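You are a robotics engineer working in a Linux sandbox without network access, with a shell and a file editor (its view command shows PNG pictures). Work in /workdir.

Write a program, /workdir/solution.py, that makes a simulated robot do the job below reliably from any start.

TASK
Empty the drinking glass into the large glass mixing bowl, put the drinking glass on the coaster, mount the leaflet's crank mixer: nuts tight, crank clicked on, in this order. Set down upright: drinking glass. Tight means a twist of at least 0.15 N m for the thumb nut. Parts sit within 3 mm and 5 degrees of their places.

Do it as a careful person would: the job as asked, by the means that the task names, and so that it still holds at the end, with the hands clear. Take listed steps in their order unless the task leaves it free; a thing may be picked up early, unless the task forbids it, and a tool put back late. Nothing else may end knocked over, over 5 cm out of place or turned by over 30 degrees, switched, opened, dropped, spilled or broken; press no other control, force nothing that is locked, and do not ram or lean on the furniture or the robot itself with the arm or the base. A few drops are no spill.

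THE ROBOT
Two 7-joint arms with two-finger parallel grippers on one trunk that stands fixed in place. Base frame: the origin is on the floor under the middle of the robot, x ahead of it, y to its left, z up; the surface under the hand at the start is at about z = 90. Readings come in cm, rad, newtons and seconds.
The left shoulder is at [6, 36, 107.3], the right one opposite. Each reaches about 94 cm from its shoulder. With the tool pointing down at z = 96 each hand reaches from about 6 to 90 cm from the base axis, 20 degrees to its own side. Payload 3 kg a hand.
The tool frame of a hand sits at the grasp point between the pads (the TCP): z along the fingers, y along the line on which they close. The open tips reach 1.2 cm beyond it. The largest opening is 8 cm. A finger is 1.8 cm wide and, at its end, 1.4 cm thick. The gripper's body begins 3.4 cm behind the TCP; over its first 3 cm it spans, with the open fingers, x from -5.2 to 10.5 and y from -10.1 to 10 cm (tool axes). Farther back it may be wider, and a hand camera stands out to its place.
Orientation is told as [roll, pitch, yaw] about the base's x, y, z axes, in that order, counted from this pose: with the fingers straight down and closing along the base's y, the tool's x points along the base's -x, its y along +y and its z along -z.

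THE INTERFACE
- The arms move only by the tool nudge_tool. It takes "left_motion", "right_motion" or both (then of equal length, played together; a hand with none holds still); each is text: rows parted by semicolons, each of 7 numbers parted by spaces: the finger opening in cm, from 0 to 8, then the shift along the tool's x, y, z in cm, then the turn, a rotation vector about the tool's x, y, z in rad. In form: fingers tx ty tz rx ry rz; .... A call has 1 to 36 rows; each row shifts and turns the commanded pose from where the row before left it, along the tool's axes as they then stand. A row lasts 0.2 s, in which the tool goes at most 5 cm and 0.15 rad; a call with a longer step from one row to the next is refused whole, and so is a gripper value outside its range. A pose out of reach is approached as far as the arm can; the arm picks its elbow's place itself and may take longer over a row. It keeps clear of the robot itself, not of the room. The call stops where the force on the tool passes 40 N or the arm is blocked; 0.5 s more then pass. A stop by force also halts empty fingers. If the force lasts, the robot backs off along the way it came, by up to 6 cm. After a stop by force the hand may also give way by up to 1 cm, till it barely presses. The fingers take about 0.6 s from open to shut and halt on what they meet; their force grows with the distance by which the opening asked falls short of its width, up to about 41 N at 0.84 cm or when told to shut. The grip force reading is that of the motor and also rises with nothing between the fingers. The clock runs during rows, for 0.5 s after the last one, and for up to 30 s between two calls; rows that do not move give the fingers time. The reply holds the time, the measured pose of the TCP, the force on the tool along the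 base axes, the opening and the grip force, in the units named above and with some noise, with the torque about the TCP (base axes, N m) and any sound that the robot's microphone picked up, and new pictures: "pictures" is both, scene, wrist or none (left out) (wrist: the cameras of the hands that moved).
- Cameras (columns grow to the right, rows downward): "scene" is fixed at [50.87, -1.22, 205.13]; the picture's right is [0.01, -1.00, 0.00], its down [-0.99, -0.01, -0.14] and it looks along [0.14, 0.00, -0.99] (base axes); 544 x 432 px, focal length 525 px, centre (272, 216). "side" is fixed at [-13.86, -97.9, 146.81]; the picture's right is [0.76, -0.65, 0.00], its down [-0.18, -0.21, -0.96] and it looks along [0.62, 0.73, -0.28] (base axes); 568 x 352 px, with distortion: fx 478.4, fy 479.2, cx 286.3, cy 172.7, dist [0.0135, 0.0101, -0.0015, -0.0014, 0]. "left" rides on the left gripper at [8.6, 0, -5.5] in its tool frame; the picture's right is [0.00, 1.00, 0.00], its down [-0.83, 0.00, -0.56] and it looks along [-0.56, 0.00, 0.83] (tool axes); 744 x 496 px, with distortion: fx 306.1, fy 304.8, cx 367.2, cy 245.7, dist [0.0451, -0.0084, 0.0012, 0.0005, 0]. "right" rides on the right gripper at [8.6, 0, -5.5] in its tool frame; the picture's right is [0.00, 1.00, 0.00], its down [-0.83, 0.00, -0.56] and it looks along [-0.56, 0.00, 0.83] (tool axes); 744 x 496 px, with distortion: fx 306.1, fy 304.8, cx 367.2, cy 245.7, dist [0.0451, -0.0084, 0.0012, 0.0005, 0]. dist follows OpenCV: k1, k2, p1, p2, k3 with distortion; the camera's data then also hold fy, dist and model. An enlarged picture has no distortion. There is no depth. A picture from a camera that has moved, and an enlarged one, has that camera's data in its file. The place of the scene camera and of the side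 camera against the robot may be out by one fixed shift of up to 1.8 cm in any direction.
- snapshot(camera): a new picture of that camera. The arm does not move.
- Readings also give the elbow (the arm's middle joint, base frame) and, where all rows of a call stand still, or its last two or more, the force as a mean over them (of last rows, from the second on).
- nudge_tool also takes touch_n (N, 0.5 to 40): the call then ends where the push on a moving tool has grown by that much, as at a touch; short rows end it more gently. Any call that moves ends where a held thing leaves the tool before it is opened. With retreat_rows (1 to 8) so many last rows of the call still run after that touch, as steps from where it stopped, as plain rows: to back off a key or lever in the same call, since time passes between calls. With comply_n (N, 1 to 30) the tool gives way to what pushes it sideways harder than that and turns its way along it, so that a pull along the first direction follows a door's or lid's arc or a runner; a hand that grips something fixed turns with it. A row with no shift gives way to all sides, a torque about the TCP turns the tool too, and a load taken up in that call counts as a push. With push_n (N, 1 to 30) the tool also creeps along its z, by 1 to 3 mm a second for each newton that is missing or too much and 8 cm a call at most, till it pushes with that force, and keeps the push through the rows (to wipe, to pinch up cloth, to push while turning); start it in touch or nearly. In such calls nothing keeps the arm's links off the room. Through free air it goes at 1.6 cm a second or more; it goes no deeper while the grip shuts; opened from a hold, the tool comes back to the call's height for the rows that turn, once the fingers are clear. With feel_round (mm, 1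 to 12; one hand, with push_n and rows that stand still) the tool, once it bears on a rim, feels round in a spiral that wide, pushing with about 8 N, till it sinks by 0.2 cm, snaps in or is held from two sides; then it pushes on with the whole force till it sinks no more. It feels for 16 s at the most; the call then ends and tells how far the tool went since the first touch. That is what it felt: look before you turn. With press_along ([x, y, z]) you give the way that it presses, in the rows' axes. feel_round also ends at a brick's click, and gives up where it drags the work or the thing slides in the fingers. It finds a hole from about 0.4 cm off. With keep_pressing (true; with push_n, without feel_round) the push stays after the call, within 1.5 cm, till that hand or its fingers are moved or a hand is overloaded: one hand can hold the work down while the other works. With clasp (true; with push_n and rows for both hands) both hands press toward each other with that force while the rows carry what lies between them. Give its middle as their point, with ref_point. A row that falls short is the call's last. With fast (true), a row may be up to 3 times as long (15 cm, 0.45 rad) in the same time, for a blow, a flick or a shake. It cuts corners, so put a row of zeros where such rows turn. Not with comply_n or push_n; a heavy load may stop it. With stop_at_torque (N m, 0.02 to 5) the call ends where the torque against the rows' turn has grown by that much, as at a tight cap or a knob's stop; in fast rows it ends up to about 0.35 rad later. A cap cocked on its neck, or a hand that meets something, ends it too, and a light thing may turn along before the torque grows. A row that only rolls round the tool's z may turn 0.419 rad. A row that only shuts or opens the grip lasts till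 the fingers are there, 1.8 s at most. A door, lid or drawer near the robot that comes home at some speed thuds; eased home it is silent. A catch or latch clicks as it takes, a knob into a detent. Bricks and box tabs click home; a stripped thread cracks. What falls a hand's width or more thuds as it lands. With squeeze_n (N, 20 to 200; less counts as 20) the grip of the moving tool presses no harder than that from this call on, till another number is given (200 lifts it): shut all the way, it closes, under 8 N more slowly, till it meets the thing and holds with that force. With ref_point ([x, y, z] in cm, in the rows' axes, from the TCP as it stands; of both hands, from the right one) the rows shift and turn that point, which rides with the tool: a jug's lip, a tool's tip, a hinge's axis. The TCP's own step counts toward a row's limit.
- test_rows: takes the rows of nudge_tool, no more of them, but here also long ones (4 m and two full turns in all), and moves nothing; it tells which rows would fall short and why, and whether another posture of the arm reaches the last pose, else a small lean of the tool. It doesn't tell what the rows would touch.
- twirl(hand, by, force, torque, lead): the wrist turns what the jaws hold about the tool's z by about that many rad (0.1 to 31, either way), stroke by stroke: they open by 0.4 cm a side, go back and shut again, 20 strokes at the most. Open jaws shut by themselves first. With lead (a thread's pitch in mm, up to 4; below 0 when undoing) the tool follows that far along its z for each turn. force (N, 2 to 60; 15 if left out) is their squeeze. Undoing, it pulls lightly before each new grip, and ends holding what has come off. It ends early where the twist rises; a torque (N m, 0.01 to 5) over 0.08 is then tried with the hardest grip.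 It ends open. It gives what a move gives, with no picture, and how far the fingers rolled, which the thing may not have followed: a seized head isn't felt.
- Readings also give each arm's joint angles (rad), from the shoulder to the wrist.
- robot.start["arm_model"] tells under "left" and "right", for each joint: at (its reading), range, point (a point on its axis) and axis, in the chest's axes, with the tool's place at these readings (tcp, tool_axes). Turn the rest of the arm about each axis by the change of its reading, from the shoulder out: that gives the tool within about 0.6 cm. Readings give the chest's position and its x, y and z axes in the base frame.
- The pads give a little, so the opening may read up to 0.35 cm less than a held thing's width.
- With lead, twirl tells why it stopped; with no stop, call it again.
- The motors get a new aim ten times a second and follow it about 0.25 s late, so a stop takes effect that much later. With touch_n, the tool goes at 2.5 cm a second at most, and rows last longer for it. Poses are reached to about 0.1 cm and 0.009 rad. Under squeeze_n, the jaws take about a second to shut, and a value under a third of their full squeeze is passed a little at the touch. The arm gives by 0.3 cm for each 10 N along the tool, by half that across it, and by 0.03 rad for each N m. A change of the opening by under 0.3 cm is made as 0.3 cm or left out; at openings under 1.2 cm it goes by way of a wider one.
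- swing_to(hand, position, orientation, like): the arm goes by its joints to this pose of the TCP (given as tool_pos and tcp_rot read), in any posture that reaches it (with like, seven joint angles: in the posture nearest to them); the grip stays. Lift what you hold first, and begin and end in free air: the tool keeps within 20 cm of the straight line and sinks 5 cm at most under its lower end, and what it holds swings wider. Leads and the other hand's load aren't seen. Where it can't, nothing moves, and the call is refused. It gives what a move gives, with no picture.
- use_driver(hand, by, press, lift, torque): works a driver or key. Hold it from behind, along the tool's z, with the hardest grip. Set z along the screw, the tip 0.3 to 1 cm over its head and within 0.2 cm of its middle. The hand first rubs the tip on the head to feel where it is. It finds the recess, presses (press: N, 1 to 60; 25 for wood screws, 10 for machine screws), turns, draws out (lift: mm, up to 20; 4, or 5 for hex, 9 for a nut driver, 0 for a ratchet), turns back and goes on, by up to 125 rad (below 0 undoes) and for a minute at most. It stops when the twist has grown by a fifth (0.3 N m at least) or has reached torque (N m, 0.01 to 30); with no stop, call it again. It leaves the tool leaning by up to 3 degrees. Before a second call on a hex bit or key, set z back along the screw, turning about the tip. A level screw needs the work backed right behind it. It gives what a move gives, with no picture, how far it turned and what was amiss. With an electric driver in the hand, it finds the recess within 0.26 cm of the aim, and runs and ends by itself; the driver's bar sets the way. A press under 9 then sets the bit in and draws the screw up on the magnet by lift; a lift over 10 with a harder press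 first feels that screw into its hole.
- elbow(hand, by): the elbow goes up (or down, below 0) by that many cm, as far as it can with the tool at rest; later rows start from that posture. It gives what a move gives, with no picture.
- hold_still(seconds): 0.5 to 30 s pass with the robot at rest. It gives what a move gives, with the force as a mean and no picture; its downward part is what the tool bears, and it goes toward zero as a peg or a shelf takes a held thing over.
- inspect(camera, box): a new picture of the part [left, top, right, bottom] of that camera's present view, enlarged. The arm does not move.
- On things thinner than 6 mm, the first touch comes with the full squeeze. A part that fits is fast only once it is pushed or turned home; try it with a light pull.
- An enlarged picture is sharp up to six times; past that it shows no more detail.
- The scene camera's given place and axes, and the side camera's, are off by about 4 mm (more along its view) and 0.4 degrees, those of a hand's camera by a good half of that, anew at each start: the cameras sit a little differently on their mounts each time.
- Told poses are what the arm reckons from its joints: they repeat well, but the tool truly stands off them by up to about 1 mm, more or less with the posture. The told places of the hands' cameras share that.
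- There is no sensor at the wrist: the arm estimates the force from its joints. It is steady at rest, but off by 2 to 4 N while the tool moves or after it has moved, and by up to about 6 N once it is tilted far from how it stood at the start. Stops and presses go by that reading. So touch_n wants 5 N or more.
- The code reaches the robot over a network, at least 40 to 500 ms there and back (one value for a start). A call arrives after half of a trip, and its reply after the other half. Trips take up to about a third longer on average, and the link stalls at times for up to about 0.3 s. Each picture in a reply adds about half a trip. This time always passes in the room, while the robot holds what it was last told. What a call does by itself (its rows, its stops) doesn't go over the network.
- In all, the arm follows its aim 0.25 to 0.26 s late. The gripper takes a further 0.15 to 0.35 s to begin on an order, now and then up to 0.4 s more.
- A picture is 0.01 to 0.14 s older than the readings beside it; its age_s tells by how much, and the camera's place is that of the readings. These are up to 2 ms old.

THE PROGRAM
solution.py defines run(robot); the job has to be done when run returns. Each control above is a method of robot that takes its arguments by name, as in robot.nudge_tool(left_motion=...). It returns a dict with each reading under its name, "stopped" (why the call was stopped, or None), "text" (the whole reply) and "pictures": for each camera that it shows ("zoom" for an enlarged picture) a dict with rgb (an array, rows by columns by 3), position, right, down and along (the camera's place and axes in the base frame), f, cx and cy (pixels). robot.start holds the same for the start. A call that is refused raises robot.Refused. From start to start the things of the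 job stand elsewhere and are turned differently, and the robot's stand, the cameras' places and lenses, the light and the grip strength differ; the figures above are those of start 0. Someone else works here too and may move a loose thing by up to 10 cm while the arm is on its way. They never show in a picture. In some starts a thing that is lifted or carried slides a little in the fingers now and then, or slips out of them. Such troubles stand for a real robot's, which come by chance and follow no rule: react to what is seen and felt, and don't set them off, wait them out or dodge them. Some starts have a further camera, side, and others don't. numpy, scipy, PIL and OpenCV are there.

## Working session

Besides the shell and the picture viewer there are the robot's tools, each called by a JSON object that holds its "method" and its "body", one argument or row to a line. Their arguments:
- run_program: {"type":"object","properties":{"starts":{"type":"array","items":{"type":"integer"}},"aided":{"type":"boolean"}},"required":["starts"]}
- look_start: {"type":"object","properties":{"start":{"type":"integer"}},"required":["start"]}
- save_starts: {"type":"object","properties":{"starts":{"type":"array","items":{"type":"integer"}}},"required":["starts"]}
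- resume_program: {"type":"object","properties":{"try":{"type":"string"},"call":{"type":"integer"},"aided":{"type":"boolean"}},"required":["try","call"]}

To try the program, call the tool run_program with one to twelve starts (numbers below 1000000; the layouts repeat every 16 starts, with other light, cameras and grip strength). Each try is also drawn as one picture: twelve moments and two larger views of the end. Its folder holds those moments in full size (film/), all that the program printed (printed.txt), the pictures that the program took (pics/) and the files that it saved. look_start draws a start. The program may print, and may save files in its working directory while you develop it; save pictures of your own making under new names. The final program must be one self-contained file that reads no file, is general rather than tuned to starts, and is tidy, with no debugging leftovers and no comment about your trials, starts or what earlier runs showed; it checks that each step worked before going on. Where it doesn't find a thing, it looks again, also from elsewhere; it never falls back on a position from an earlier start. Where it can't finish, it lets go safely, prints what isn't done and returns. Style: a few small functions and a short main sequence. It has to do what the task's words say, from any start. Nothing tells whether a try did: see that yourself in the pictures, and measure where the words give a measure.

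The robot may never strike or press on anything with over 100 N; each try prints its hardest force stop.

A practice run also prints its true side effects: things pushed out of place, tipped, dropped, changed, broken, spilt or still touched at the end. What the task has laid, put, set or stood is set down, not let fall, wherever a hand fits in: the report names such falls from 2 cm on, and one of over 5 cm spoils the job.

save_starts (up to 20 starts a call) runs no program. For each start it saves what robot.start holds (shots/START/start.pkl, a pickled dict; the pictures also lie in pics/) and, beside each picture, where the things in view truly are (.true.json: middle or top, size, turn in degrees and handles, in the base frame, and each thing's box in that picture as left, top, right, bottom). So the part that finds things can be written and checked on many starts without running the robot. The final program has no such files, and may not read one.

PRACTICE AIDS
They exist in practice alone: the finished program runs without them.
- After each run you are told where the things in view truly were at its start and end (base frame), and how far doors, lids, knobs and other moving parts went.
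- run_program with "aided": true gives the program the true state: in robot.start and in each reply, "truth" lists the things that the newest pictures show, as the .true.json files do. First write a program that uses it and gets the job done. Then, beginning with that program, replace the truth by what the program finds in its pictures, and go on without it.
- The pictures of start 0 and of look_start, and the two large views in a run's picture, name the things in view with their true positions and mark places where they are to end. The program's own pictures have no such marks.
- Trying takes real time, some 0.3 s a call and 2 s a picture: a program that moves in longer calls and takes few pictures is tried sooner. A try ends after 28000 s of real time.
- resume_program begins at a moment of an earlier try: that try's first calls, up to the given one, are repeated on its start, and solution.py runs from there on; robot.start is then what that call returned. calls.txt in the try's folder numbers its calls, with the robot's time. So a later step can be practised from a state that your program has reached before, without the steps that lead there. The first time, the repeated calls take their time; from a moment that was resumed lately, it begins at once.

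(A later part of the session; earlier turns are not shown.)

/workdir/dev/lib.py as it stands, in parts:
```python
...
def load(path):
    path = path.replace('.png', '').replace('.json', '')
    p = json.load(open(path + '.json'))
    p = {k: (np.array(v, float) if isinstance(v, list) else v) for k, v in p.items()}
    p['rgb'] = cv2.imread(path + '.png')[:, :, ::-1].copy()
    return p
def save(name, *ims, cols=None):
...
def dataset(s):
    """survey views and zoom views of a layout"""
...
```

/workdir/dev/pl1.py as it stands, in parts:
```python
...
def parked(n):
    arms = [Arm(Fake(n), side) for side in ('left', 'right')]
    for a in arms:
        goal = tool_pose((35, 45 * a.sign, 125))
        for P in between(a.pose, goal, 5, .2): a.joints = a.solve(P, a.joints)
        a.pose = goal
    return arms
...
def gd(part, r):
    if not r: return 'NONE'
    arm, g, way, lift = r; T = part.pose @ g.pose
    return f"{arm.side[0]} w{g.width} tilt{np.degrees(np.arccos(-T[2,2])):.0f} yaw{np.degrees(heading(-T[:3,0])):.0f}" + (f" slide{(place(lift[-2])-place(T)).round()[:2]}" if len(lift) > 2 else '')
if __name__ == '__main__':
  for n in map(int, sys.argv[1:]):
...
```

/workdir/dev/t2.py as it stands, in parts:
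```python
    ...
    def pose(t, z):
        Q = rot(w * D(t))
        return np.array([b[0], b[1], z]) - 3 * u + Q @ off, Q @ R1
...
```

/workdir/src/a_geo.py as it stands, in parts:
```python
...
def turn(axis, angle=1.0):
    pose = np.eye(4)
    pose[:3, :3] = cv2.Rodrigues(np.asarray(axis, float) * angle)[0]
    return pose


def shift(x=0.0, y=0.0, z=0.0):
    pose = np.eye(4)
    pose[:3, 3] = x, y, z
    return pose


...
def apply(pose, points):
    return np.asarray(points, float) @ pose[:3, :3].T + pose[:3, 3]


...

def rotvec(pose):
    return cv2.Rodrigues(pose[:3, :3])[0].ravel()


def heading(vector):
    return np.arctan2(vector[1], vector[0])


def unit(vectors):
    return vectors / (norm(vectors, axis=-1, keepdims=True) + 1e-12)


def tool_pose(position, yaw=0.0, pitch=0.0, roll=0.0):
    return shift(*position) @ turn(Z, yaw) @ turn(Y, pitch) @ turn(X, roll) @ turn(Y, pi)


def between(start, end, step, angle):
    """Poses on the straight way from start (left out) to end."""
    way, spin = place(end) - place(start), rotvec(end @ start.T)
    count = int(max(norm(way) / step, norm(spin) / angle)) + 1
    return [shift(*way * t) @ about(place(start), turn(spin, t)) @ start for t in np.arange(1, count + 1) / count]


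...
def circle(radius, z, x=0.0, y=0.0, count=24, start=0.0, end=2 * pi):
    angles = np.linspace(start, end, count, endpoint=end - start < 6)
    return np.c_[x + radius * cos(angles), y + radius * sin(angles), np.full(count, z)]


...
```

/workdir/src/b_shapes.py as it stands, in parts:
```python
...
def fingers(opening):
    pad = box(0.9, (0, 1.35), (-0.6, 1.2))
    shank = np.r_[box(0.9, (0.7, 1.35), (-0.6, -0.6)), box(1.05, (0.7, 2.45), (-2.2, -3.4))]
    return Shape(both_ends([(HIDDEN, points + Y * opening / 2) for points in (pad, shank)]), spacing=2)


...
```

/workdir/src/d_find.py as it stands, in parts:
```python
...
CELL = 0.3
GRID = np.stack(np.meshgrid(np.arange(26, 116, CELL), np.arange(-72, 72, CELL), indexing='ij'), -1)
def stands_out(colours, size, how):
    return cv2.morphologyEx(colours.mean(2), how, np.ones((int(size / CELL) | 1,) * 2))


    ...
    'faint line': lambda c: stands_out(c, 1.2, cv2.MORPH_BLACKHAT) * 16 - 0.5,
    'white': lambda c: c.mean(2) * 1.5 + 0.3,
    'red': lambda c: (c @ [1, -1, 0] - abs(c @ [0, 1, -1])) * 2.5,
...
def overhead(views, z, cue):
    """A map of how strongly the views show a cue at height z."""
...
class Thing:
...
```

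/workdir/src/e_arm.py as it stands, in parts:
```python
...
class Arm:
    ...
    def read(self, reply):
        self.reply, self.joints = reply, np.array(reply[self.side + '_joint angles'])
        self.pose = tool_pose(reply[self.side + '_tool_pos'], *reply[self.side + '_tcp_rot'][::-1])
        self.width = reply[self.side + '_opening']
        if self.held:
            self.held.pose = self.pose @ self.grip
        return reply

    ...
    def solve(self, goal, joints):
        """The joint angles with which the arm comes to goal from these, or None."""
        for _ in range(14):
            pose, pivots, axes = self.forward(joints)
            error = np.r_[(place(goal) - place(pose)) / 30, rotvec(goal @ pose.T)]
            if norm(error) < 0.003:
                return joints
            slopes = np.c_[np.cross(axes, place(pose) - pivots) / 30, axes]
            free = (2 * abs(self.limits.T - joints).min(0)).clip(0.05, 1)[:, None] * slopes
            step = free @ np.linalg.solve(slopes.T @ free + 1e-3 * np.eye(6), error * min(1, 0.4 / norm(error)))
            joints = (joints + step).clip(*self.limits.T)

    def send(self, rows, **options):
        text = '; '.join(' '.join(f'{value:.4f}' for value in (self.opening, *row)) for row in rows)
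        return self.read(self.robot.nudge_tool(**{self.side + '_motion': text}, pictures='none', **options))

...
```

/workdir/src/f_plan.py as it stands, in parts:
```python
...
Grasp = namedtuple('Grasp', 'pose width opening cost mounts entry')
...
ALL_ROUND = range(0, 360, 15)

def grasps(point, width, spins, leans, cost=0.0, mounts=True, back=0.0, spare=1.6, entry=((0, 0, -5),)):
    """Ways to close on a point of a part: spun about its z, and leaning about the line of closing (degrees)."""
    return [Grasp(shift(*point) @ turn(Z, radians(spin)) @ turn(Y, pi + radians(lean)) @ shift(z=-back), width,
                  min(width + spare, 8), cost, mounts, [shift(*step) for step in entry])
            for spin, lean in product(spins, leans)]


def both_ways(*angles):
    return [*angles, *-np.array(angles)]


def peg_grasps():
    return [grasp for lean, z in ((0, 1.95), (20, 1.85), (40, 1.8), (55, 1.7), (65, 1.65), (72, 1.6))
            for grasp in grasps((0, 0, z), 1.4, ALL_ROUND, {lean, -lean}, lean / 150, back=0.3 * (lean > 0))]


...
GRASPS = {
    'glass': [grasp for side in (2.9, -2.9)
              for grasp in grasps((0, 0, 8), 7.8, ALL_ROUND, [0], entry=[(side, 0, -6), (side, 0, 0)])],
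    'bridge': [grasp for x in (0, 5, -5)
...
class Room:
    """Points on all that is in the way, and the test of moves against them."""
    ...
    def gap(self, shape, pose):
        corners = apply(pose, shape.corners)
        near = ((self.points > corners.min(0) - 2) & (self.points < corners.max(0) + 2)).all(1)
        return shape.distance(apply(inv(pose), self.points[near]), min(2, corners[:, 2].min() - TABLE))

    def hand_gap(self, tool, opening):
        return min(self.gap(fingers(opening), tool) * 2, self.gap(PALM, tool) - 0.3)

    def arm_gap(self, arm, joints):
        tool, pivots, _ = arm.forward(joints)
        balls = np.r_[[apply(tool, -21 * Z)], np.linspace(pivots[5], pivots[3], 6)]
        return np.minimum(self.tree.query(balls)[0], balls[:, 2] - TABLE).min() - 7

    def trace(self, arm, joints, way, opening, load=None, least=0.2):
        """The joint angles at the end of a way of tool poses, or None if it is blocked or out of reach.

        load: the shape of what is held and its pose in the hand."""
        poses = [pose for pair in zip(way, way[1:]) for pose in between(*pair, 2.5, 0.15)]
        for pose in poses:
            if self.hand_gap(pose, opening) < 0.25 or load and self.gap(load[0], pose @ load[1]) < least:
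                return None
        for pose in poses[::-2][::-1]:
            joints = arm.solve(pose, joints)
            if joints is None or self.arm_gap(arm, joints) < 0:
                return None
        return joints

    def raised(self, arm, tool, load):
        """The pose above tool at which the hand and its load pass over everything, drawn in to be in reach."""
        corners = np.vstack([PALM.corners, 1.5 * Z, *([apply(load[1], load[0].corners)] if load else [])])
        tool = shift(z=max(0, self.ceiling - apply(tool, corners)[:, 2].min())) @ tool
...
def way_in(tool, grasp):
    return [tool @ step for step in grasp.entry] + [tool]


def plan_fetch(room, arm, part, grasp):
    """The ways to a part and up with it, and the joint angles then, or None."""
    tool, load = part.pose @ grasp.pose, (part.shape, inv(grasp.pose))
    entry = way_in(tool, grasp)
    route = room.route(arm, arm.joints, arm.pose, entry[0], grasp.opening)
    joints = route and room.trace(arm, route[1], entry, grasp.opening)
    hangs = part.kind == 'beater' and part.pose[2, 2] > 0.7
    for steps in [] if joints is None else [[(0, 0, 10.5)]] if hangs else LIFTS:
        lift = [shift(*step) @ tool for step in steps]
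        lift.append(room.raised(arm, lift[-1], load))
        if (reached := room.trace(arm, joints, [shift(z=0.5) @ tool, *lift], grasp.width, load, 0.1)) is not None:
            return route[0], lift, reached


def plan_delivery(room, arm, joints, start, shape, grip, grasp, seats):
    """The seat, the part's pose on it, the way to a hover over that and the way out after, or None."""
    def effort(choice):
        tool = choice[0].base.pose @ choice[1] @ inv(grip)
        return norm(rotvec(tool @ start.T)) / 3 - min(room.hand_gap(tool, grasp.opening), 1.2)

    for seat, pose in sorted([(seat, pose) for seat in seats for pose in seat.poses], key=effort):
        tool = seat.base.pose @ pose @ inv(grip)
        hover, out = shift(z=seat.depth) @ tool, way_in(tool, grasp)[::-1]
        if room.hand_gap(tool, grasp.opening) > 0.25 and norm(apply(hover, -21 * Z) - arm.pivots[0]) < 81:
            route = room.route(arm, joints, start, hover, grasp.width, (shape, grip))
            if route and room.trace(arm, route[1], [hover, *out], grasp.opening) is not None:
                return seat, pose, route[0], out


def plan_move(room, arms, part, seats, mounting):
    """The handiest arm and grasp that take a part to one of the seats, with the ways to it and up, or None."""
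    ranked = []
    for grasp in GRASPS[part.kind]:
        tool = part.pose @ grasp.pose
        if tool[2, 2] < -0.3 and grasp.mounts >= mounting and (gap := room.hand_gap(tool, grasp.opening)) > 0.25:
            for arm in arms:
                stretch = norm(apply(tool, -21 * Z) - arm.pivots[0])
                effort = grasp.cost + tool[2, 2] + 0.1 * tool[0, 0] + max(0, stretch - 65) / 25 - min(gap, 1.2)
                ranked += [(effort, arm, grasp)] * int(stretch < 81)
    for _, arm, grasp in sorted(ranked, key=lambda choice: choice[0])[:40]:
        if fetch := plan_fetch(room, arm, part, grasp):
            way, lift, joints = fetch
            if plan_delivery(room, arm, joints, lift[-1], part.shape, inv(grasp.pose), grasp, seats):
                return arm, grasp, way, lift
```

```bash
cd /workdir/dev; export OMP_NUM_THREADS=1; python - <<'E'
from pl1 import *
for n in range(16):
    th = [Thing(*t) for t in pickle.load(open(f'things{n}.pkl', 'rb'))]
    g=lambda k:[t for t in th if t.kind==k][0].at
    R=np.array([6,-36]);L=np.array([6,36])
    print(n,*['%s %s R%.0f L%.0f'%(k,g(k)[:2].round(),norm(g(k)[:2]-R),norm(g(k)[:2]-L)) for k in ('glass','coaster','bowl')])
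a=parked(0)[1]
for lim in (.6,.5,.47):
  a.limits[3,0]=lim
  for z in (93,98.5,104,110,115,122):
    o=[]
    for pitch in (0,-.26):
        q=a.joints
        for P in between(a.pose,tool_pose((60,-30,z),0,pitch),5,.2): q=a.solve(P,q)
        for x in np.arange(60,100,.25):
            q=a.solve(tool_pose((x,-30,z),0,pitch),q)
            if q is None: break
        o.append((round(np.hypot(x-6,6),1), round(norm(apply(tool_pose((x,-30,z),0,pitch),-21*Z)-a.pivots[0]),1)))
    print(lim,z,np.array(o).ravel())
E
```

```text
0 glass [ 76. -22.] R71 L91 coaster [ 82. -36.] R76 L105 bowl [75. -5.] R76 L80
1 glass [67. -3.] R69 L72 coaster [ 70. -19.] R66 L84 bowl [59. 15.] R74 L57
2 glass [ 71. -23.] R66 L87 coaster [ 75. -37.] R69 L100 bowl [70. -5.] R71 L76
3 glass [ 79. -13.] R76 L88 coaster [ 85. -28.] R80 L102 bowl [75.  5.] R80 L76
4 glass [74. -3.] R75 L78 coaster [ 73. -20.] R69 L87 bowl [70. 15.] R82 L67
5 glass [ 82. -15.] R79 L92 coaster [ 80. -32.] R74 L100 bowl [53. -0.] R59 L59
6 glass [ 79. -22.] R74 L93 coaster [ 78. -37.] R72 L102 bowl [70. -5.] R71 L76
7 glass [ 74. -24.] R69 L91 coaster [ 69. -37.] R63 L96 bowl [64. -4.] R66 L70
8 glass [ 70. -14.] R67 L81 coaster [ 71. -27.] R66 L91 bowl [65.  5.] R72 L67
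9 glass [ 66. -14.] R64 L78 coaster [ 70. -29.] R64 L91 bowl [65.  5.] R72 L67
10 glass [ 74. -14.] R71 L84 coaster [ 80. -28.] R74 L98 bowl [70.  5.] R76 L71
11 glass [ 76. -18.] R73 L89 coaster [ 75. -32.] R69 L96 bowl [70.  0.] R73 L73
12 glass [ 70. -13.] R68 L80 coaster [ 69. -29.] R64 L91 bowl [65.  5.] R72 L67
13 glass [ 71. -19.] R67 L85 coaster [ 70. -32.] R65 L93 bowl [50. -0.] R57 L57
14 glass [ 77. -13.] R75 L86 coaster [ 76. -25.] R71 L92 bowl [65.  5.] R72 L67
15 glass [ 69. -18.] R65 L83 coaster [ 70. -33.] R64 L94 bowl [65. -0.] R69 L69
0.6 93 [80.7 81.  80.7 75.6]
0.6 98.5 [80.  80.9 80.  75.5]
0.6 104 [79.  81.  79.  75.6]
0.6 110 [77.2 80.8 77.2 75.5]
0.6 115 [75.2 80.5 75.2 75.3]
0.6 122 [71.8 80.2 71.8 75.1]
0.5 93 [81.2 81.5 81.2 76.1]
0.5 98.5 [80.5 81.4 80.5 76. ]
0.5 104 [79.5 81.4 79.5 76. ]
0.5 110 [77.7 81.3 77.7 75.9]
0.5 115 [75.7 81.  75.7 75.7]
0.5 122 [72.2 80.6 72.2 75.5]
0.47 93 [91.2 91.5 91.2 86. ]
0.47 98.5 [91.9 92.8 91.9 87.3]
0.47 104 [92.2 93.9 92.2 88.5]
0.47 110 [92.2 95.2 92.2 89.8]
0.47 115 [91.9 96.3 91.9 91. ]
0.47 122 [91.2 98.  91.2 92.7]
```

```bash
cd /workdir; python - <<'E'
p='src/a_geo.py'; s=open(p).read()
s=s.replace('''def rotvec(pose):
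    return cv2.Rodrigues(pose[:3, :3])[0].ravel()''','''def rotvec(pose, start=np.eye(4)):
    return cv2.Rodrigues(pose[:3, :3] @ start[:3, :3].T)[0].ravel()''')
s=s.replace("rotvec(end @ start.T)","rotvec(end, start)")
open(p,'w').write(s)
p='src/e_arm.py'; s=open(p).read()
s=s.replace("rotvec(goal @ pose.T)","rotvec(goal, pose)")
open(p,'w').write(s)
p='src/f_plan.py'; s=open(p).read()
s=s.replace("rotvec(tool @ start.T)","rotvec(tool, start)")
open(p,'w').write(s)
E
cd dev; export OMP_NUM_THREADS=1; python - <<'E'
from pl1 import *
a=parked(0)[1]
for lim in (.6,.5):
  a.limits[3,0]=lim
  for z in (93,98.5,104,110,115,122):
    o=[]
    for pitch in (0,-.26,-.6,-1.1):
        q=a.joints
        for P in between(a.pose,tool_pose((60,-30,z),0,pitch),5,.2): q=q if q is None else a.solve(P,q)
        if q is None: continue
        for x in np.arange(60,110,.25):
            q0=q; q=a.solve(tool_pose((x,-30,z),0,pitch),q)
            if q is None: break
        o.append((round(np.hypot(x-6,6),1), round(norm(apply(tool_pose((x,-30,z),0,pitch),-21*Z)-a.pivots[0]),1)))
    print(lim,z,np.array(o).ravel(),q0)
E
```

```text
0.6 93 [80.5 80.8 85.7 80.6 90.7 79. ] [-0.12   1.286  0.508  0.648 -0.675  0.699  0.286]
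0.6 98.5 [79.7 80.7 85.2 80.7 90.7 79.4] [-0.067  1.184  0.358  0.658 -0.468  0.745  0.223]
0.6 104 [78.7 80.7 84.2 80.7 90.4 79.9] [ 0.008  1.124  0.179  0.601 -0.247  0.829  0.148]
0.6 110 [77.  80.6 82.7 80.7 89.5 80.2] [ 0.03   1.035  0.122  0.604 -0.175  0.909  0.125]
0.6 115 [75.  80.3 81.2 80.9 88.2 80.4 80.2 64. ] [-0.074  0.713  0.474  1.031  2.155 -0.476 -2.363]
0.6 122 [71.5 79.9 78.  80.6 85.7 80.6 91.9 77.2] [-2.762 -1.053  2.371  0.694  0.819  0.46  -0.189]
0.5 93 [80.7 81.  86.  80.8 90.9 79.2] [-0.093  1.332  0.508  0.556 -0.656  0.733  0.254]
0.5 98.5 [80.  80.9 85.5 80.9 90.9 79.6] [-0.046  1.234  0.355  0.563 -0.456  0.784  0.2  ]
0.5 104 [78.7 80.7 84.5 80.9 90.4 79.9] [ 0.003  1.132  0.197  0.587 -0.266  0.836  0.151]
0.5 110 [77.  80.6 83.  80.9 89.5 80.2] [ 0.026  1.043  0.134  0.59  -0.187  0.916  0.127]
0.5 115 [75.  80.3 81.2 80.9 88.2 80.4 80.2 64. ] [-0.074  0.713  0.474  1.031  2.155 -0.476 -2.363]
0.5 122 [71.8 80.2 78.2 80.8 86.  80.8 91.9 77.2] [-2.762 -1.053  2.37   0.694  0.819  0.46  -0.189]
```

```bash
cd /workdir; python - <<'E'
p='src/f_plan.py'; s=open(p).read()
a=s.index("def grasps("); b=s.index("def both_ways")
s=s[:a]+'''def grasps(point, width, spins, leans, cost=0.0, mounts=True, back=0.0, spare=1.6, aside=0.0):
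    """Ways to close on a point of a part: spun about its z, and leaning about the line of closing (degrees).

    The hand comes along its fingers, or goes down aside of the point and slides in."""
    found = []
    for spin, lean in product(radians(list(spins)), radians(list(leans))):
        pose = shift(*point) @ turn(Z, spin) @ turn(Y, pi + lean) @ shift(z=-back)
        entry = [shift(*apply(turn(Y, -lean), (aside, 0, z))) for z in (-5, 0)] if aside else [shift(z=-5)]
        found.append(Grasp(pose, width, min(width + spare, 8), cost + abs(lean) * mounts / 2, mounts, entry))
    return found


'''+s[b:]
s=s.replace("{lean, -lean}, lean / 150, back","{lean, -lean}, back")
s=s.replace('''    'glass': [grasp for side in (2.9, -2.9)
              for grasp in grasps((0, 0, 8), 7.8, ALL_ROUND, [0], entry=[(side, 0, -6), (side, 0, 0)])],''',
'''    'glass': [grasp for side in (3.1, -3.1) for grasp in grasps((0, 0, 8.1), 7.8, ALL_ROUND, (0, 6, 12), aside=side)],''')
s=s.replace("if joints is None or self.arm_gap(arm, joints) < 0:","if joints is None or joints[5] < 0.2 or self.arm_gap(arm, joints) < 0:")
s=s.replace('''        for pose in poses:
            if self.hand_gap(pose, opening) < 0.25 or load and self.gap(load[0], pose @ load[1]) < least:
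                return None
        for pose in poses[::-2][::-1]:
            joints = arm.solve(pose, joints)
            if joints is None or joints[5] < 0.2 or self.arm_gap(arm, joints) < 0:
                return None
        return joints
''','''        for pose in poses[::-2][::-1]:
            joints = arm.solve(pose, joints)
            if joints is None or joints[5] < 0.2 or self.arm_gap(arm, joints) < 0:
                return None
        for pose in poses[::-1]:
            if self.hand_gap(pose, opening) < 0.25 or load and self.gap(load[0], pose @ load[1]) < least:
                return None
        return joints
''')
s=s.replace('''        return norm(rotvec(tool, start)) / 3 - min(room.hand_gap(tool, grasp.opening), 1.2)

    for seat, pose in sorted([(seat, pose) for seat in seats for pose in seat.poses], key=effort):''','''        return norm(rotvec(tool, start)) / 3 - min(room.hand_gap(tool, opening), 1.2)

    opening = release_opening(grasp)
    for seat, pose in sorted([(seat, pose) for seat in seats for pose in seat.poses], key=effort):''')
s=s.replace("if room.hand_gap(tool, grasp.opening) > 0.25 and norm(apply(hover, -21 * Z) - arm.pivots[0]) < 81:","if room.hand_gap(tool, opening) > 0.25 and max(arm.stretch(hover), arm.stretch(out[-1])) < 80.3:")
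s=s.replace("[hover, *out], grasp.opening)","[hover, *out], opening)")
s=s.replace("stretch = norm(apply(tool, -21 * Z) - arm.pivots[0])","stretch = max(map(arm.stretch, way_in(tool, grasp)))").replace("int(stretch < 81)","int(stretch < 80.3)")
s=s.replace('''def plan_fetch(''','''def release_opening(grasp):
    return min(grasp.width + 1, 8)


def plan_fetch(''')
s+='''

def plan_pour(room, arm, glass, bowl):
    """The way to the bowl and the tool poses that tip the glass over it, away from the camera, or None."""
    load, tilts = (glass.shape, arm.grip), np.arange(0, 105, 4)
    lip = shift(-4.06, 0, -10.8) @ turn(Z, -heading(-arm.grip[0]))
    inward = unit((arm.pivots[0] - bowl.at) * [1, 1, 0])
    for rise, draw, swing in product((0, 2, 4), (0, 2.5, 5), radians([-60, -45, -75, -30, -90, -15, -105, 60, 45, 75, 90])):
        way = [shift(*bowl.at + inward * (draw + np.interp(tilt, (0, 30), (6, 0)))
                     + Z * np.interp(tilt, (0, 65), (23, 15 + rise))) @ turn(Z, heading(inward) + swing)
               @ turn(Y, radians(tilt)) @ lip @ inv(arm.grip) for tilt in tilts]
        route = room.route(arm, arm.joints, arm.pose, way[0], 7.8, load)
        if route and room.trace(arm, route[1], way, 9.5, load, 1) is not None:
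            return route[0], way
'''
open(p,'w').write(s)
p='src/e_arm.py'; s=open(p).read()
s=s.replace('''    def send(self''','''    def stretch(self, tool):
        """How far the wrist is from the shoulder."""
        return norm(apply(tool, -21 * Z) - self.pivots[0])

    def send(self''')
open(p,'w').write(s)
p='dev/pl1.py'; s=open(p).read()
s=s.replace("        if not r:\n            rest","""        if r and part.kind == 'glass':
            arm, g = r[:2]; keep = arm.joints, arm.pose
            _, lift, arm.joints = plan_fetch(room, arm, part, g); arm.pose = lift[-1]; arm.grip = inv(g.pose)
            pp = plan_pour(room, arm, part, bowl)
            txt += ' POUR ' + ('NONE' if not pp else f'yaw{np.degrees(heading(-pp[1][0][:3,0])):.0f} {(apply(pp[1][-1] @ arm.grip, [0,0,10.8]) - bowl.at).round()}')
            arm.joints, arm.pose = keep
        if not r:
            rest""")
open(p,'w').write(s)
E
cd dev; export OMP_NUM_THREADS=1; (timeout 500 python pl1.py 0 1 2 3 4 5 6 7 > o1.txt &  timeout 500 python pl1.py 8 9 10 11 12 13 14 15 > o2.txt; wait); cat o1.txt o2.txt
```

```text
0 glass: r w7.8 tilt0 yaw60 POUR yaw144 [-1.  1. 19.] 0s | bridge: l w4.8 tilt19 yaw-0 0s | beater: l w1.4 tilt42 yaw130 0s | beater: stage r w1.4 tilt26 yaw159 slide[2. 3.] lllrlllr 6s | gear: r w4 tilt0 yaw-11 0s | nut: stage r w2.65 tilt0 yaw-16 llllllll 3s | nut: r w2.65 tilt0 yaw15 0s | crank: stage r w2.35 tilt23 yaw18 rrrrrrrr 1s
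1 glass: r w7.8 tilt0 yaw-30 POUR yaw164 [-1.  0. 19.] 0s | bridge: l w4.8 tilt1 yaw0 0s | beater: l w1.4 tilt15 yaw-89 0s | beater: stage NONE lllrlllr 5s | gear: l w1 tilt1 yaw-45 0s | nut: l w2.65 tilt0 yaw-1 0s | nut: r w2.65 tilt0 yaw15 0s | crank: r w2.2 tilt1 yaw93 0s
2 glass: r w7.8 tilt0 yaw60 POUR yaw146 [-1.  1. 19.] 0s | bridge: l w4.8 tilt3 yaw0 0s | beater: l w1.4 tilt20 yaw-15 0s | beater: stage NONE lllrlllr 5s | gear: l w1 tilt1 yaw-19 0s | nut: r w2.65 tilt0 yaw-1 0s | nut: r w2.65 tilt0 yaw-1 0s | crank: stage NONE lrrllrll 1s
3 glass: r w7.8 tilt6 yaw-105 POUR yaw151 [-5. -2. 19.] 2s | bridge: l w4.8 tilt1 yaw-0 0s | beater: stage l w2.6 tilt16 yaw-55 lllrlllr 5s | beater: stage l w1.8 tilt30 yaw21 lllrlllr 5s | gear: l w4 tilt15 yaw-0 0s | nut: l w2.65 tilt0 yaw-0 2s | nut: r w2.65 tilt0 yaw0 0s | crank: stage l w2.35 tilt22 yaw14 llllllll 1s
4 glass: r w7.8 tilt0 yaw-45 POUR yaw159 [-3. -1. 19.] 1s | bridge: l w4.8 tilt1 yaw-0 0s | beater: l w1.4 tilt21 yaw-1 0s | beater: l w1.4 tilt23 yaw30 0s | gear: l w1 tilt2 yaw-16 0s | nut: l w2.65 tilt0 yaw16 0s | nut: l w2.65 tilt0 yaw0 2s | crank: stage NONE llllllll 1s
5 glass: r w7.8 tilt0 yaw0 POUR yaw157 [-1.  0. 19.] 0s | bridge: l w4.8 tilt1 yaw0 0s | beater: stage l w1.8 tilt46 yaw112 slide[3. 2.] ---r-l-- 8s | beater: r w1.4 tilt47 yaw-70 1s | gear: l w4 tilt15 yaw0 0s | nut: r w2.65 tilt0 yaw0 0s | nut: stage NONE -------- 0s | crank: stage NONE -------- 0s
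6 glass: r w7.8 tilt0 yaw-30 POUR yaw146 [-1.  1. 19.] 0s | bridge: l w4.8 tilt1 yaw-0 0s | beater: l w1.4 tilt20 yaw-29 0s | beater: stage l w1.8 tilt17 yaw-83 lllrlllr 5s | gear: l w4 tilt1 yaw-1 0s | nut: r w2.65 tilt0 yaw-29 0s | nut: r w2.65 tilt0 yaw-30 0s | crank: stage r w2.35 tilt24 yaw28 rrrlrrll 2s
7 glass: r w7.8 tilt0 yaw-0 POUR yaw149 [-1.  1. 19.] 0s | bridge: l w4.8 tilt1 yaw-0 0s | beater: l w1.4 tilt21 yaw-15 0s | beater: stage NONE lllrllll 7s | gear: l w4 tilt0 yaw-6 0s | nut: r w2.65 tilt0 yaw1 0s | nut: r w2.65 tilt0 yaw-14 0s | crank: r w2.2 tilt2 yaw-81 0s
8 glass: r w7.8 tilt0 yaw0 POUR yaw155 [-1.  0. 19.] 0s | bridge: l w4.8 tilt0 yaw0 0s | beater: l w1.4 tilt1 yaw-0 0s | beater: stage NONE lllrlllr 6s | gear: l w4 tilt0 yaw9 0s | nut: r w2.65 tilt0 yaw15 0s | nut: r w2.65 tilt0 yaw15 0s | crank: stage NONE llllllll 1s
9 glass: r w7.8 tilt0 yaw-45 POUR yaw155 [-1.  0. 19.] 0s | bridge: l w4.8 tilt0 yaw0 0s | beater: stage NONE lllrlllr 8s | beater: stage l w1.8 tilt30 yaw-70 slide[3. 2.] lllrlllr 5s | gear: l w4 tilt1 yaw0 0s | nut: stage NONE llllllll 1s | nut: r w2.65 tilt0 yaw-15 0s | crank: r w2.2 tilt2 yaw87 0s
10 glass: r w7.8 tilt0 yaw-45 POUR yaw153 [-1.  0. 19.] 0s | bridge: l w4.8 tilt0 yaw-0 0s | beater: stage NONE lllrlllr 6s | beater: stage NONE lllrlllr 5s | gear: l w4 tilt15 yaw0 0s | nut: l w2.65 tilt0 yaw0 2s | nut: r w2.65 tilt0 yaw-0 0s | crank: stage NONE llllllll 1s
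11 glass: r w7.8 tilt0 yaw-30 POUR yaw149 [-1.  1. 19.] 0s | bridge: l w4.8 tilt1 yaw0 0s | beater: l w1.4 tilt20 yaw-13 0s | beater: stage NONE lllrlllr 5s | gear: l w1 tilt1 yaw-30 0s | nut: l w2.65 tilt0 yaw1 2s | nut: r w2.65 tilt0 yaw-1 0s | crank: stage NONE llllllll 1s
12 glass: r w7.8 tilt0 yaw-45 POUR yaw155 [-1.  0. 19.] 0s | bridge: l w4.8 tilt1 yaw-0 0s | beater: l w1.4 tilt1 yaw-0 0s | beater: l w1.4 tilt21 yaw-15 0s | gear: l w1 tilt1 yaw-26 0s | nut: r w2.65 tilt0 yaw0 0s | nut: r w2.65 tilt0 yaw1 0s | crank: stage r w2.35 tilt22 yaw-97 llllllll 1s
13 glass: r w7.8 tilt0 yaw0 POUR yaw159 [-1.  0. 19.] 0s | bridge: l w4.8 tilt2 yaw11 0s | beater: stage NONE ---r-l-- 8s | beater: l w1.4 tilt14 yaw-156 0s | gear: r w4 tilt1 yaw-54 0s | nut: r w2.65 tilt0 yaw-15 0s | nut: r w2.65 tilt0 yaw75 0s | crank: r w2.2 tilt2 yaw90 0s
14 glass: r w7.8 tilt0 yaw0 POUR yaw155 [-1.  0. 19.] 0s | bridge: l w4.8 tilt0 yaw-0 0s | beater: l w1.4 tilt21 yaw0 0s | beater: l w1.4 tilt1 yaw-0 0s | gear: l w4 tilt15 yaw0 0s | nut: r w2.65 tilt0 yaw-30 0s | nut: r w2.65 tilt0 yaw29 0s | crank: stage NONE llllllll 1s
15 glass: r w7.8 tilt0 yaw-45 POUR yaw151 [-1.  0. 19.] 0s | bridge: l w4.8 tilt0 yaw-0 0s | beater: stage l w2.6 tilt13 yaw-46 lllrllll 7s | beater: r w1.4 tilt15 yaw51 0s | gear: l w4 tilt15 yaw0 0s | nut: r w2.65 tilt0 yaw-0 0s | nut: r w2.65 tilt0 yaw-0 0s | crank: r w2.2 tilt2 yaw-85 0s
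```

```bash
cd /workdir/dev; cat > pl2.py <<'E'
from pl1 import *
from collections import Counter
def why(room, arm, part, g):
    tool = part.pose @ g.pose; entry = way_in(tool, g)
    route = room.route(arm, arm.joints, arm.pose, entry[0], g.opening)
    if not route: return 'route'
    if room.trace(arm, route[1], entry, g.opening) is None: return 'entry'
    return 'ok' if plan_fetch(room, arm, part, g) else 'lift'
def blocker(th, part, tool, op):
    return min([(Room([t, Thing('nut', shift(0,0,90))], np.zeros((0,3))).hand_gap(tool, op), t.kind) for t in th if t is not part])[1]
for spec in sys.argv[1:]:
    n, kind, i = spec.split(':'); n = int(n)
    th = [Thing(*t) for t in pickle.load(open(f'things{n}.pkl', 'rb'))]; arms = parked(n)
    get = lambda k: [t for t in th if t.kind == k]
    bowl = get('bowl')[0]
    get('glass')[0].pose = get('coaster')[0].pose @ shift(z=.6); get('bridge')[0].pose = shift(*bowl.at[:2], 101.3) @ turn(Z, pi / 2)
    part = get(kind)[int(i)]
    th = [t for t in th if not (t.kind == 'beater' and t is not part and (t.pose[2, 2] > .7 or kind != 'beater'))]
    room = Room([t for t in th if t is not part], np.zeros((0, 3)))
    C = Counter(); best = []
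    for g in GRASPS[kind]:
        tool = part.pose @ g.pose
        if tool[2, 2] > -.3: continue
        gap = room.hand_gap(tool, g.opening); st = min(max(map(a.stretch, way_in(tool, g))) for a in arms)
        best.append((round(gap, 2), round(st), g.width, round(np.degrees(np.arccos(-tool[2, 2]))), round(np.degrees(heading(-tool[:3, 0]))), tool, g.opening))
        if gap > .25:
            for arm in arms:
                if max(map(arm.stretch, way_in(tool, g))) < 80.3: C[g.width, arm.side[0], why(room, arm, part, g)] += 1
                elif arm.side == 'left': C[g.width, 'l', 'far'] += 1
    best.sort(key=lambda b: -b[0])
    print(spec, part.at.round(1), part.pose[:3, 2].round(2), dict(C)); print('    ', [(*map(float, b[:5]), blocker(th, part, b[5], b[6])[:6]) for b in best if b[1] < 80.3][:4], flush=True)
E
export OMP_NUM_THREADS=1; (python pl2.py 1:beater:1 2:beater:1 7:beater:1 8:beater:1 9:beater:0 5:nut:1 9:nut:0 > o1.txt &  python pl2.py 10:beater:0 10:beater:1 11:beater:1 13:beater:0 2:crank:0 4:crank:0 5:crank:0 > o2.txt; wait); cat o1.txt o2.txt
```

```text
1:beater:1 [81.9 31.6 91.7] [0.64 0.77 0.05] {(2.6, 'l', 'lift'): 1}
     [(0.3, 69.0, 2.6, 18.0, -130.0, 'mixer '), (-0.52, 78.0, 2.6, 15.0, 50.0, 'beater'), (-0.52, 78.0, 2.6, 15.0, -130.0, 'beater'), (-0.89, 66.0, 2.6, 33.0, 51.0, 'bowl')]
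2:beater:1 [85.9 20.5 91.8] [ 0.98 -0.21 -0.02] {(1.8, 'l', 'far'): 3}
     [(-1.25, 70.0, 2.6, 33.0, 175.0, 'mixer '), (-1.25, 70.0, 2.6, 33.0, -5.0, 'mixer '), (-1.38, 65.0, 2.6, 40.0, -176.0, 'bowl'), (-1.38, 65.0, 2.6, 40.0, 4.0, 'bowl')]
7:beater:1 [78.9 -4.8 91.8] [-0.02 -1.    0.06] {(1.8, 'l', 'far'): 3}
     [(-0.86, 75.0, 1.8, 15.0, 0.0, 'bowl'), (-0.87, 75.0, 1.8, 15.0, 180.0, 'bowl'), (-1.48, 77.0, 2.6, 33.0, -91.0, 'mixer '), (-1.48, 77.0, 2.6, 33.0, 89.0, 'mixer ')]
8:beater:1 [76.6 31.2 92.6] [-0.7   0.7   0.13] {}
     [(0.18, 62.0, 1.4, 44.0, 150.0, 'mixer '), (-0.04, 73.0, 1.4, 33.0, 148.0, 'mixer '), (-0.04, 73.0, 1.4, 33.0, -32.0, 'mixer '), (-0.19, 79.0, 1.8, 16.0, 47.0, 'mixer ')]
9:beater:0 [ 68.1  28.6 100.6] [-0.08  0.13  0.99] {(1.4, 'l', 'lift'): 136, (1.4, 'l', 'route'): 29, (1.4, 'r', 'entry'): 5, (1.4, 'r', 'lift'): 20, (1.4, 'l', 'far'): 12, (1.4, 'r', 'route'): 5, (1.4, 'l', 'entry'): 1, (3.8, 'l', 'route'): 4, (3.8, 'r', 'lift'): 2, (3.8, 'l', 'lift'): 15}
     [(1.7, 65.0, 1.4, 26.0, 71.0, 'beater'), (1.7, 63.0, 1.4, 28.0, 87.0, 'beater'), (1.7, 64.0, 1.4, 14.0, 90.0, 'beater'), (1.7, 61.0, 1.4, 28.0, 103.0, 'beater')]
5:nut:1 [ 53.  -19.4  91.2] [0. 0. 1.] {}
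     [(0.06, 51.0, 2.65, 0.0, 120.0, 'crank'), (-0.02, 51.0, 2.65, 0.0, 60.0, 'crank'), (-0.09, 51.0, 2.65, 0.0, 135.0, 'bridge'), (-0.09, 51.0, 2.65, 0.0, -45.0, 'bridge')]
9:nut:0 [ 44.  -37.2  90.3] [ 0. -0.  1.] {}
     [(0.21, 39.0, 2.65, 0.0, -15.0, 'side b'), (0.18, 39.0, 2.65, 0.0, -45.0, 'side b'), (0.14, 39.0, 2.65, 0.0, 15.0, 'side b'), (0.14, 39.0, 2.65, 0.0, 165.0, 'side b')]
10:beater:0 [78.2 31.4 92.3] [-0.91  0.42  0.07] {(1.8, 'l', 'far'): 3}
     [(0.2, 78.0, 1.8, 16.0, -114.0, 'mixer '), (-0.12, 78.0, 1.8, 16.0, 66.0, 'mixer '), (-0.8, 65.0, 1.4, 42.0, 174.0, 'mixer '), (-0.8, 65.0, 1.4, 42.0, -6.0, 'mixer ')]
10:beater:1 [80.2 17.5 92. ] [-0.03 -1.    0.  ] {}
     [(-0.88, 76.0, 3.8, 15.0, -92.0, 'mixer '), (-0.93, 71.0, 0.5, 15.0, -92.0, 'mixer '), (-1.01, 77.0, 0.5, 0.0, -92.0, 'mixer '), (-1.04, 75.0, 2.6, 45.0, 88.0, 'beater')]
11:beater:1 [89.  26.8 91.6] [ 0.24 -0.97  0.  ] {(1.8, 'l', 'far'): 2, (2.6, 'l', 'far'): 4}
     [(0.36, 80.0, 2.6, 15.0, -76.0, 'mixer '), (0.36, 80.0, 2.6, 15.0, 104.0, 'mixer '), (-0.01, 79.0, 2.6, 30.0, -76.0, 'mixer '), (-0.01, 79.0, 2.6, 30.0, 104.0, 'mixer ')]
13:beater:0 [73.1 21.2 92.8] [-0.34  0.94  0.07] {(2.6, 'l', 'far'): 1, (2.6, 'r', 'entry'): 1, (2.6, 'l', 'lift'): 1, (2.6, 'r', 'ok'): 1}
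     [(0.44, 79.0, 2.6, 51.0, -54.0, 'gearbo'), (0.42, 74.0, 2.6, 24.0, 114.0, 'mixer '), (0.16, 58.0, 1.4, 48.0, 94.0, 'mixer '), (0.08, 61.0, 1.4, 46.0, 110.0, 'mixer ')]
2:crank:0 [ 65.1 -35.7  91.4] [-0.17  0.97  0.15] {(2.35, 'l', 'far'): 1, (2.35, 'r', 'ok'): 1}
     [(0.31, 54.0, 2.35, 12.0, -80.0, 'crank '), (0.11, 54.0, 2.35, 32.0, 101.0, 'crank '), (0.1, 54.0, 2.35, 12.0, 100.0, 'side b'), (0.08, 54.0, 2.35, 22.0, -80.0, 'crank ')]
4:crank:0 [64.4 -4.5 91.6] [-0.82  0.54  0.17] {}
     [(0.2, 58.0, 2.35, 11.0, -34.0, 'crank '), (0.2, 58.0, 2.35, 11.0, 146.0, 'crank '), (0.19, 56.0, 2.35, 21.0, -35.0, 'crank '), (0.19, 56.0, 2.35, 21.0, 145.0, 'crank ')]
5:crank:0 [ 56.3 -23.2  92. ] [ 1.   -0.04  0.06] {}
     [(0.17, 72.0, 2.35, 37.0, -1.0, 'bowl'), (-0.07, 74.0, 2.35, 38.0, -12.0, 'crank '), (-0.21, 67.0, 2.35, 31.0, -173.0, 'crank '), (-0.21, 71.0, 2.35, 40.0, 11.0, 'crank ')]
```

```bash
cd /workdir/dev; cat > top.py <<'E'
from pl1 import *
def topview(th, hands=(), x0=52, x1=102, y0=-18, y1=50, k=9):
    im = np.full((int((x1-x0)*k), int((y1-y0)*k), 3), 255, np.uint8)
    px = lambda p: (int((y1 - p[1]) * k), int((x1 - p[0]) * k))
    for v in range(-40, 110, 10):
        cv2.line(im, px((v, y0)), px((v, y1)), (225,)*3); cv2.line(im, px((x0, v)), px((x1, v)), (225,)*3)
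        cv2.putText(im, str(v), px((v, y1)), 0, .4, (0,0,0)); cv2.putText(im, str(v), px((x0+.3, v)), 0, .4, (0,0,0))
    pts = np.vstack([np.c_[apply(t.pose, t.shape.cloud), np.full(len(t.shape.cloud), t.kind == 'beater')] for t in th])
    for p in pts[np.argsort(pts[:, 2])]:
        c = (0, 0, 0) if p[3] else (200, 200, 200) if p[2] < 91.2 else (0, 170, 0) if p[2] < 95.5 else (255, 140, 0) if p[2] < 102 else (255, 0, 255)
        cv2.circle(im, px(p), 1, c, -1)
    for T, op in hands:
        for p in apply(T, np.r_[PALM.cloud, fingers(op).cloud]):
            if p[2] < 103: cv2.circle(im, px(p), 1, (0, 0, 255), -1)
    for s in (36, -36): cv2.circle(im, px((6, s)), int(79.7 * k), (0, 180, 255), 1)
    return im
if __name__ == '__main__':
    ims = []
    for n in (1, 2, 7, 8, 10, 11, 13, 0, 9):
        th = [Thing(*t) for t in pickle.load(open(f'things{n}.pkl', 'rb'))]
        im = topview(th); cv2.putText(im, str(n), (30, 30), 0, 1, (255, 0, 0), 2); ims.append(im)
    save('m', *ims, cols=3)
E
python top.py
```

```text
(no output)
```

View /workdir/pics/m.png

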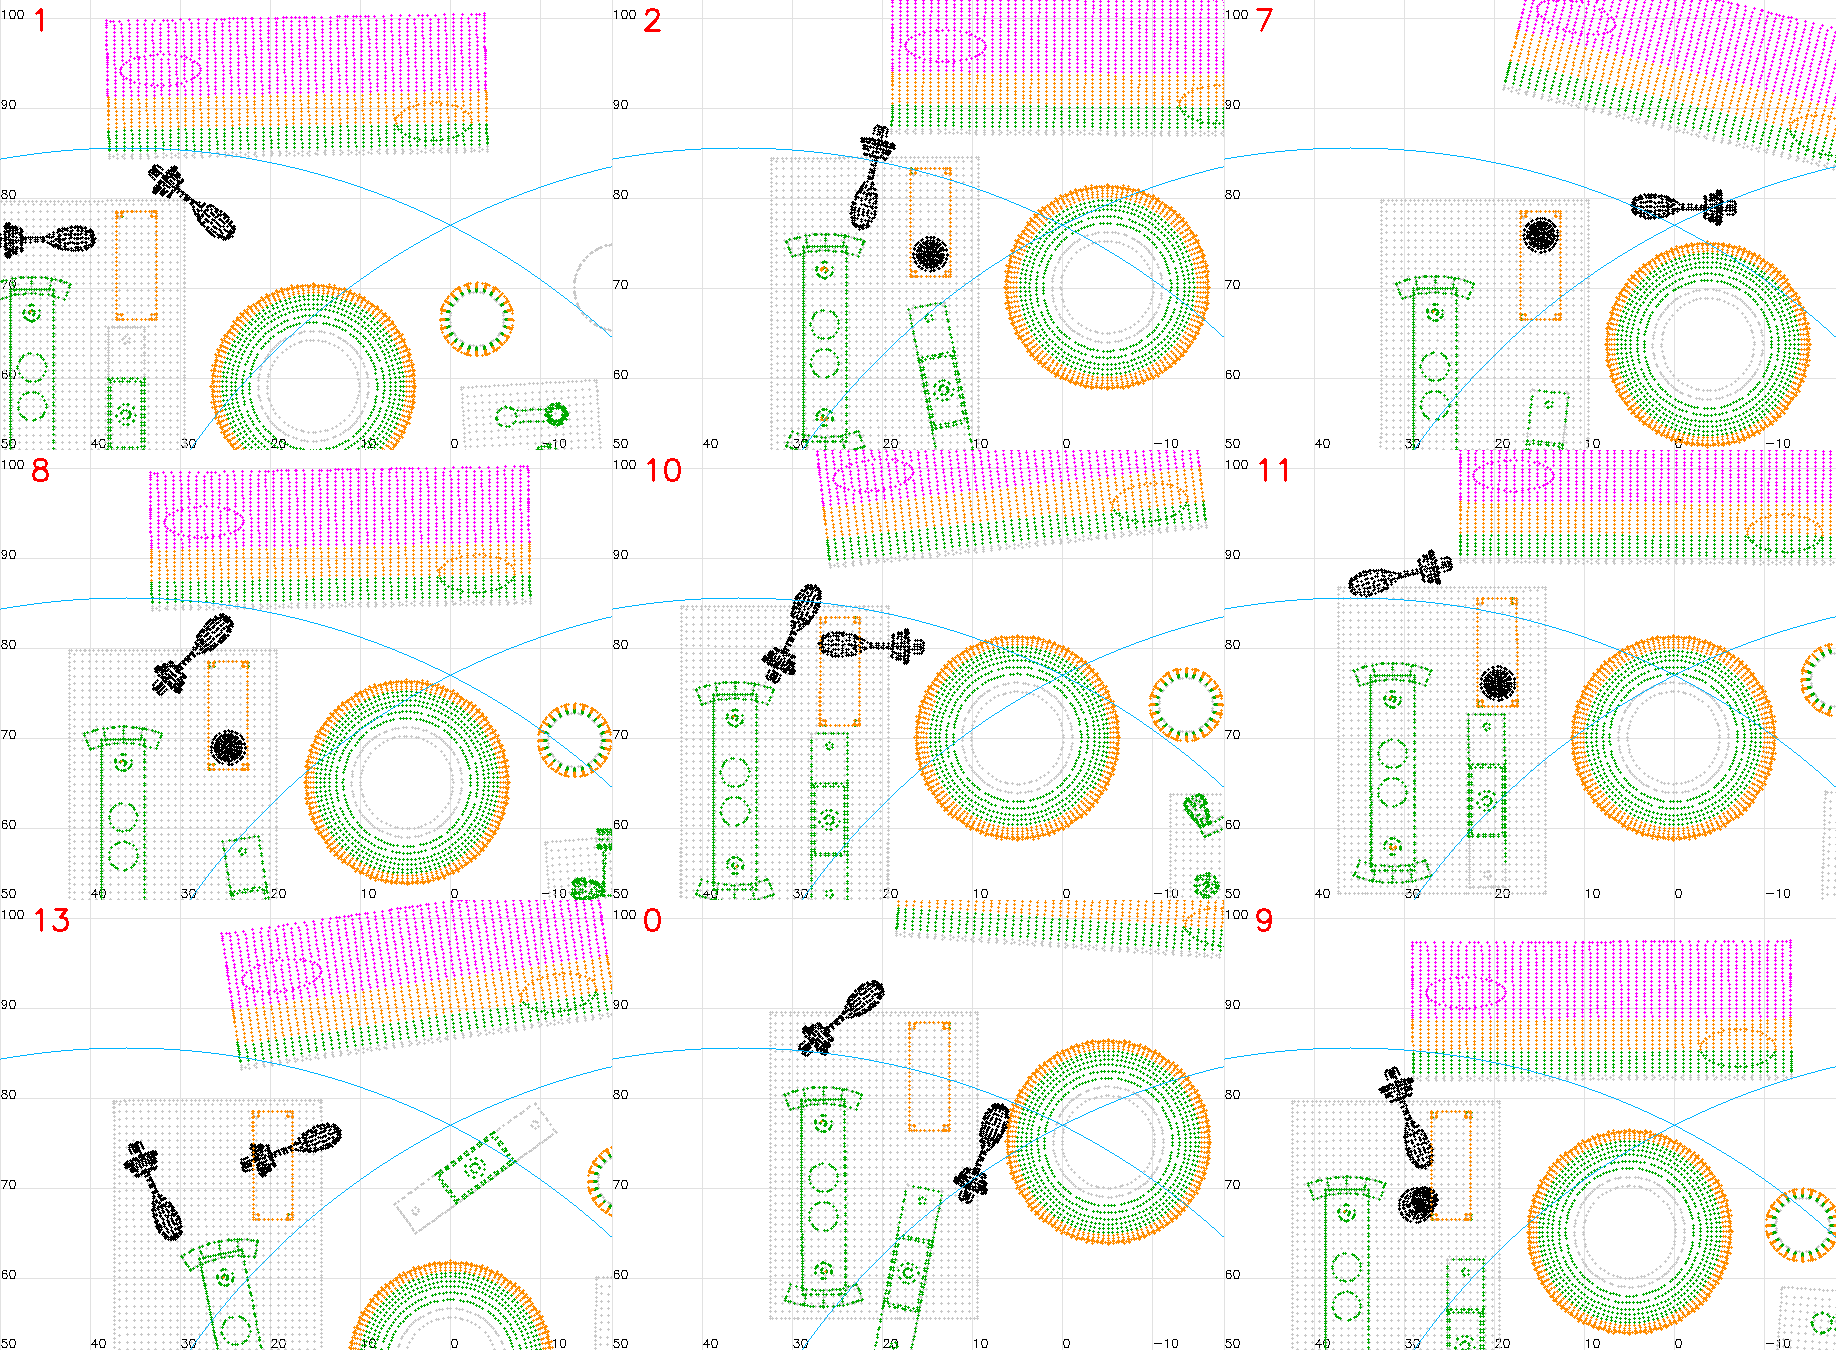

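```bash
cd /workdir; python - <<'E'
p='src/d_find.py'; s=open(p).read()
s=s.replace("""    'white': lambda""","""    'busy': lambda c: stands_out(c, 1.6, cv2.MORPH_GRADIENT) * 12 - 1.6,
    'white': lambda""")
s+='''

def find_clutter(views, things):
    """Points over whatever else lies on the table, and places where the table is bare."""
    busy = GRID[::3, ::3][overhead(views, TABLE + 1, 'busy')[::3, ::3] > 0.55]
    unknown = busy
    for thing in things:
        distances = cKDTree(apply(thing.pose, thing.shape.cloud)[:, :2]).query(unknown)[0]
        unknown = unknown[distances > (2 if 'board' in thing.kind else 6)]
    taken = cKDTree(np.vstack([busy, *[apply(thing.pose, thing.shape.cloud)[:, :2] for thing in things]]))
    places = np.array(list(product(range(35, 56, 4), range(-32, 33, 4))))
    return np.vstack([np.c_[unknown, np.full(len(unknown), TABLE + z)] for z in (2, 4.5, 7)]), places[taken.query(places)[0] > 9]
'''
open(p,'w').write(s)
E
cd dev; cat > det1.py <<'E'
from top import *
ims = []
for s in (0, 1, 5, 6, 13, 11):
    sv, zv = dataset(s); th = [Thing(*t) for t in pickle.load(open(f'things{s}.pkl', 'rb'))]
    m = overhead(sv, 91, 'busy'); im = np.dstack([(m * 255).astype(np.uint8)] * 3)
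    cl, pl = find_clutter(sv, th)
    for p in cl: cv2.circle(im, tuple(((p[:2] - GRID[0, 0]) / CELL)[::-1].astype(int)), 1, (255, 0, 0), -1)
    for p in pl: cv2.circle(im, tuple(((p[:2] - GRID[0, 0]) / CELL)[::-1].astype(int)), 2, (0, 255, 0), -1)
    ims.append(cv2.resize(im[::-1, ::-1], None, fx=1.3, fy=1.3))
save('m', *ims, cols=3)
E
python det1.py
```

```text
(no output)
```

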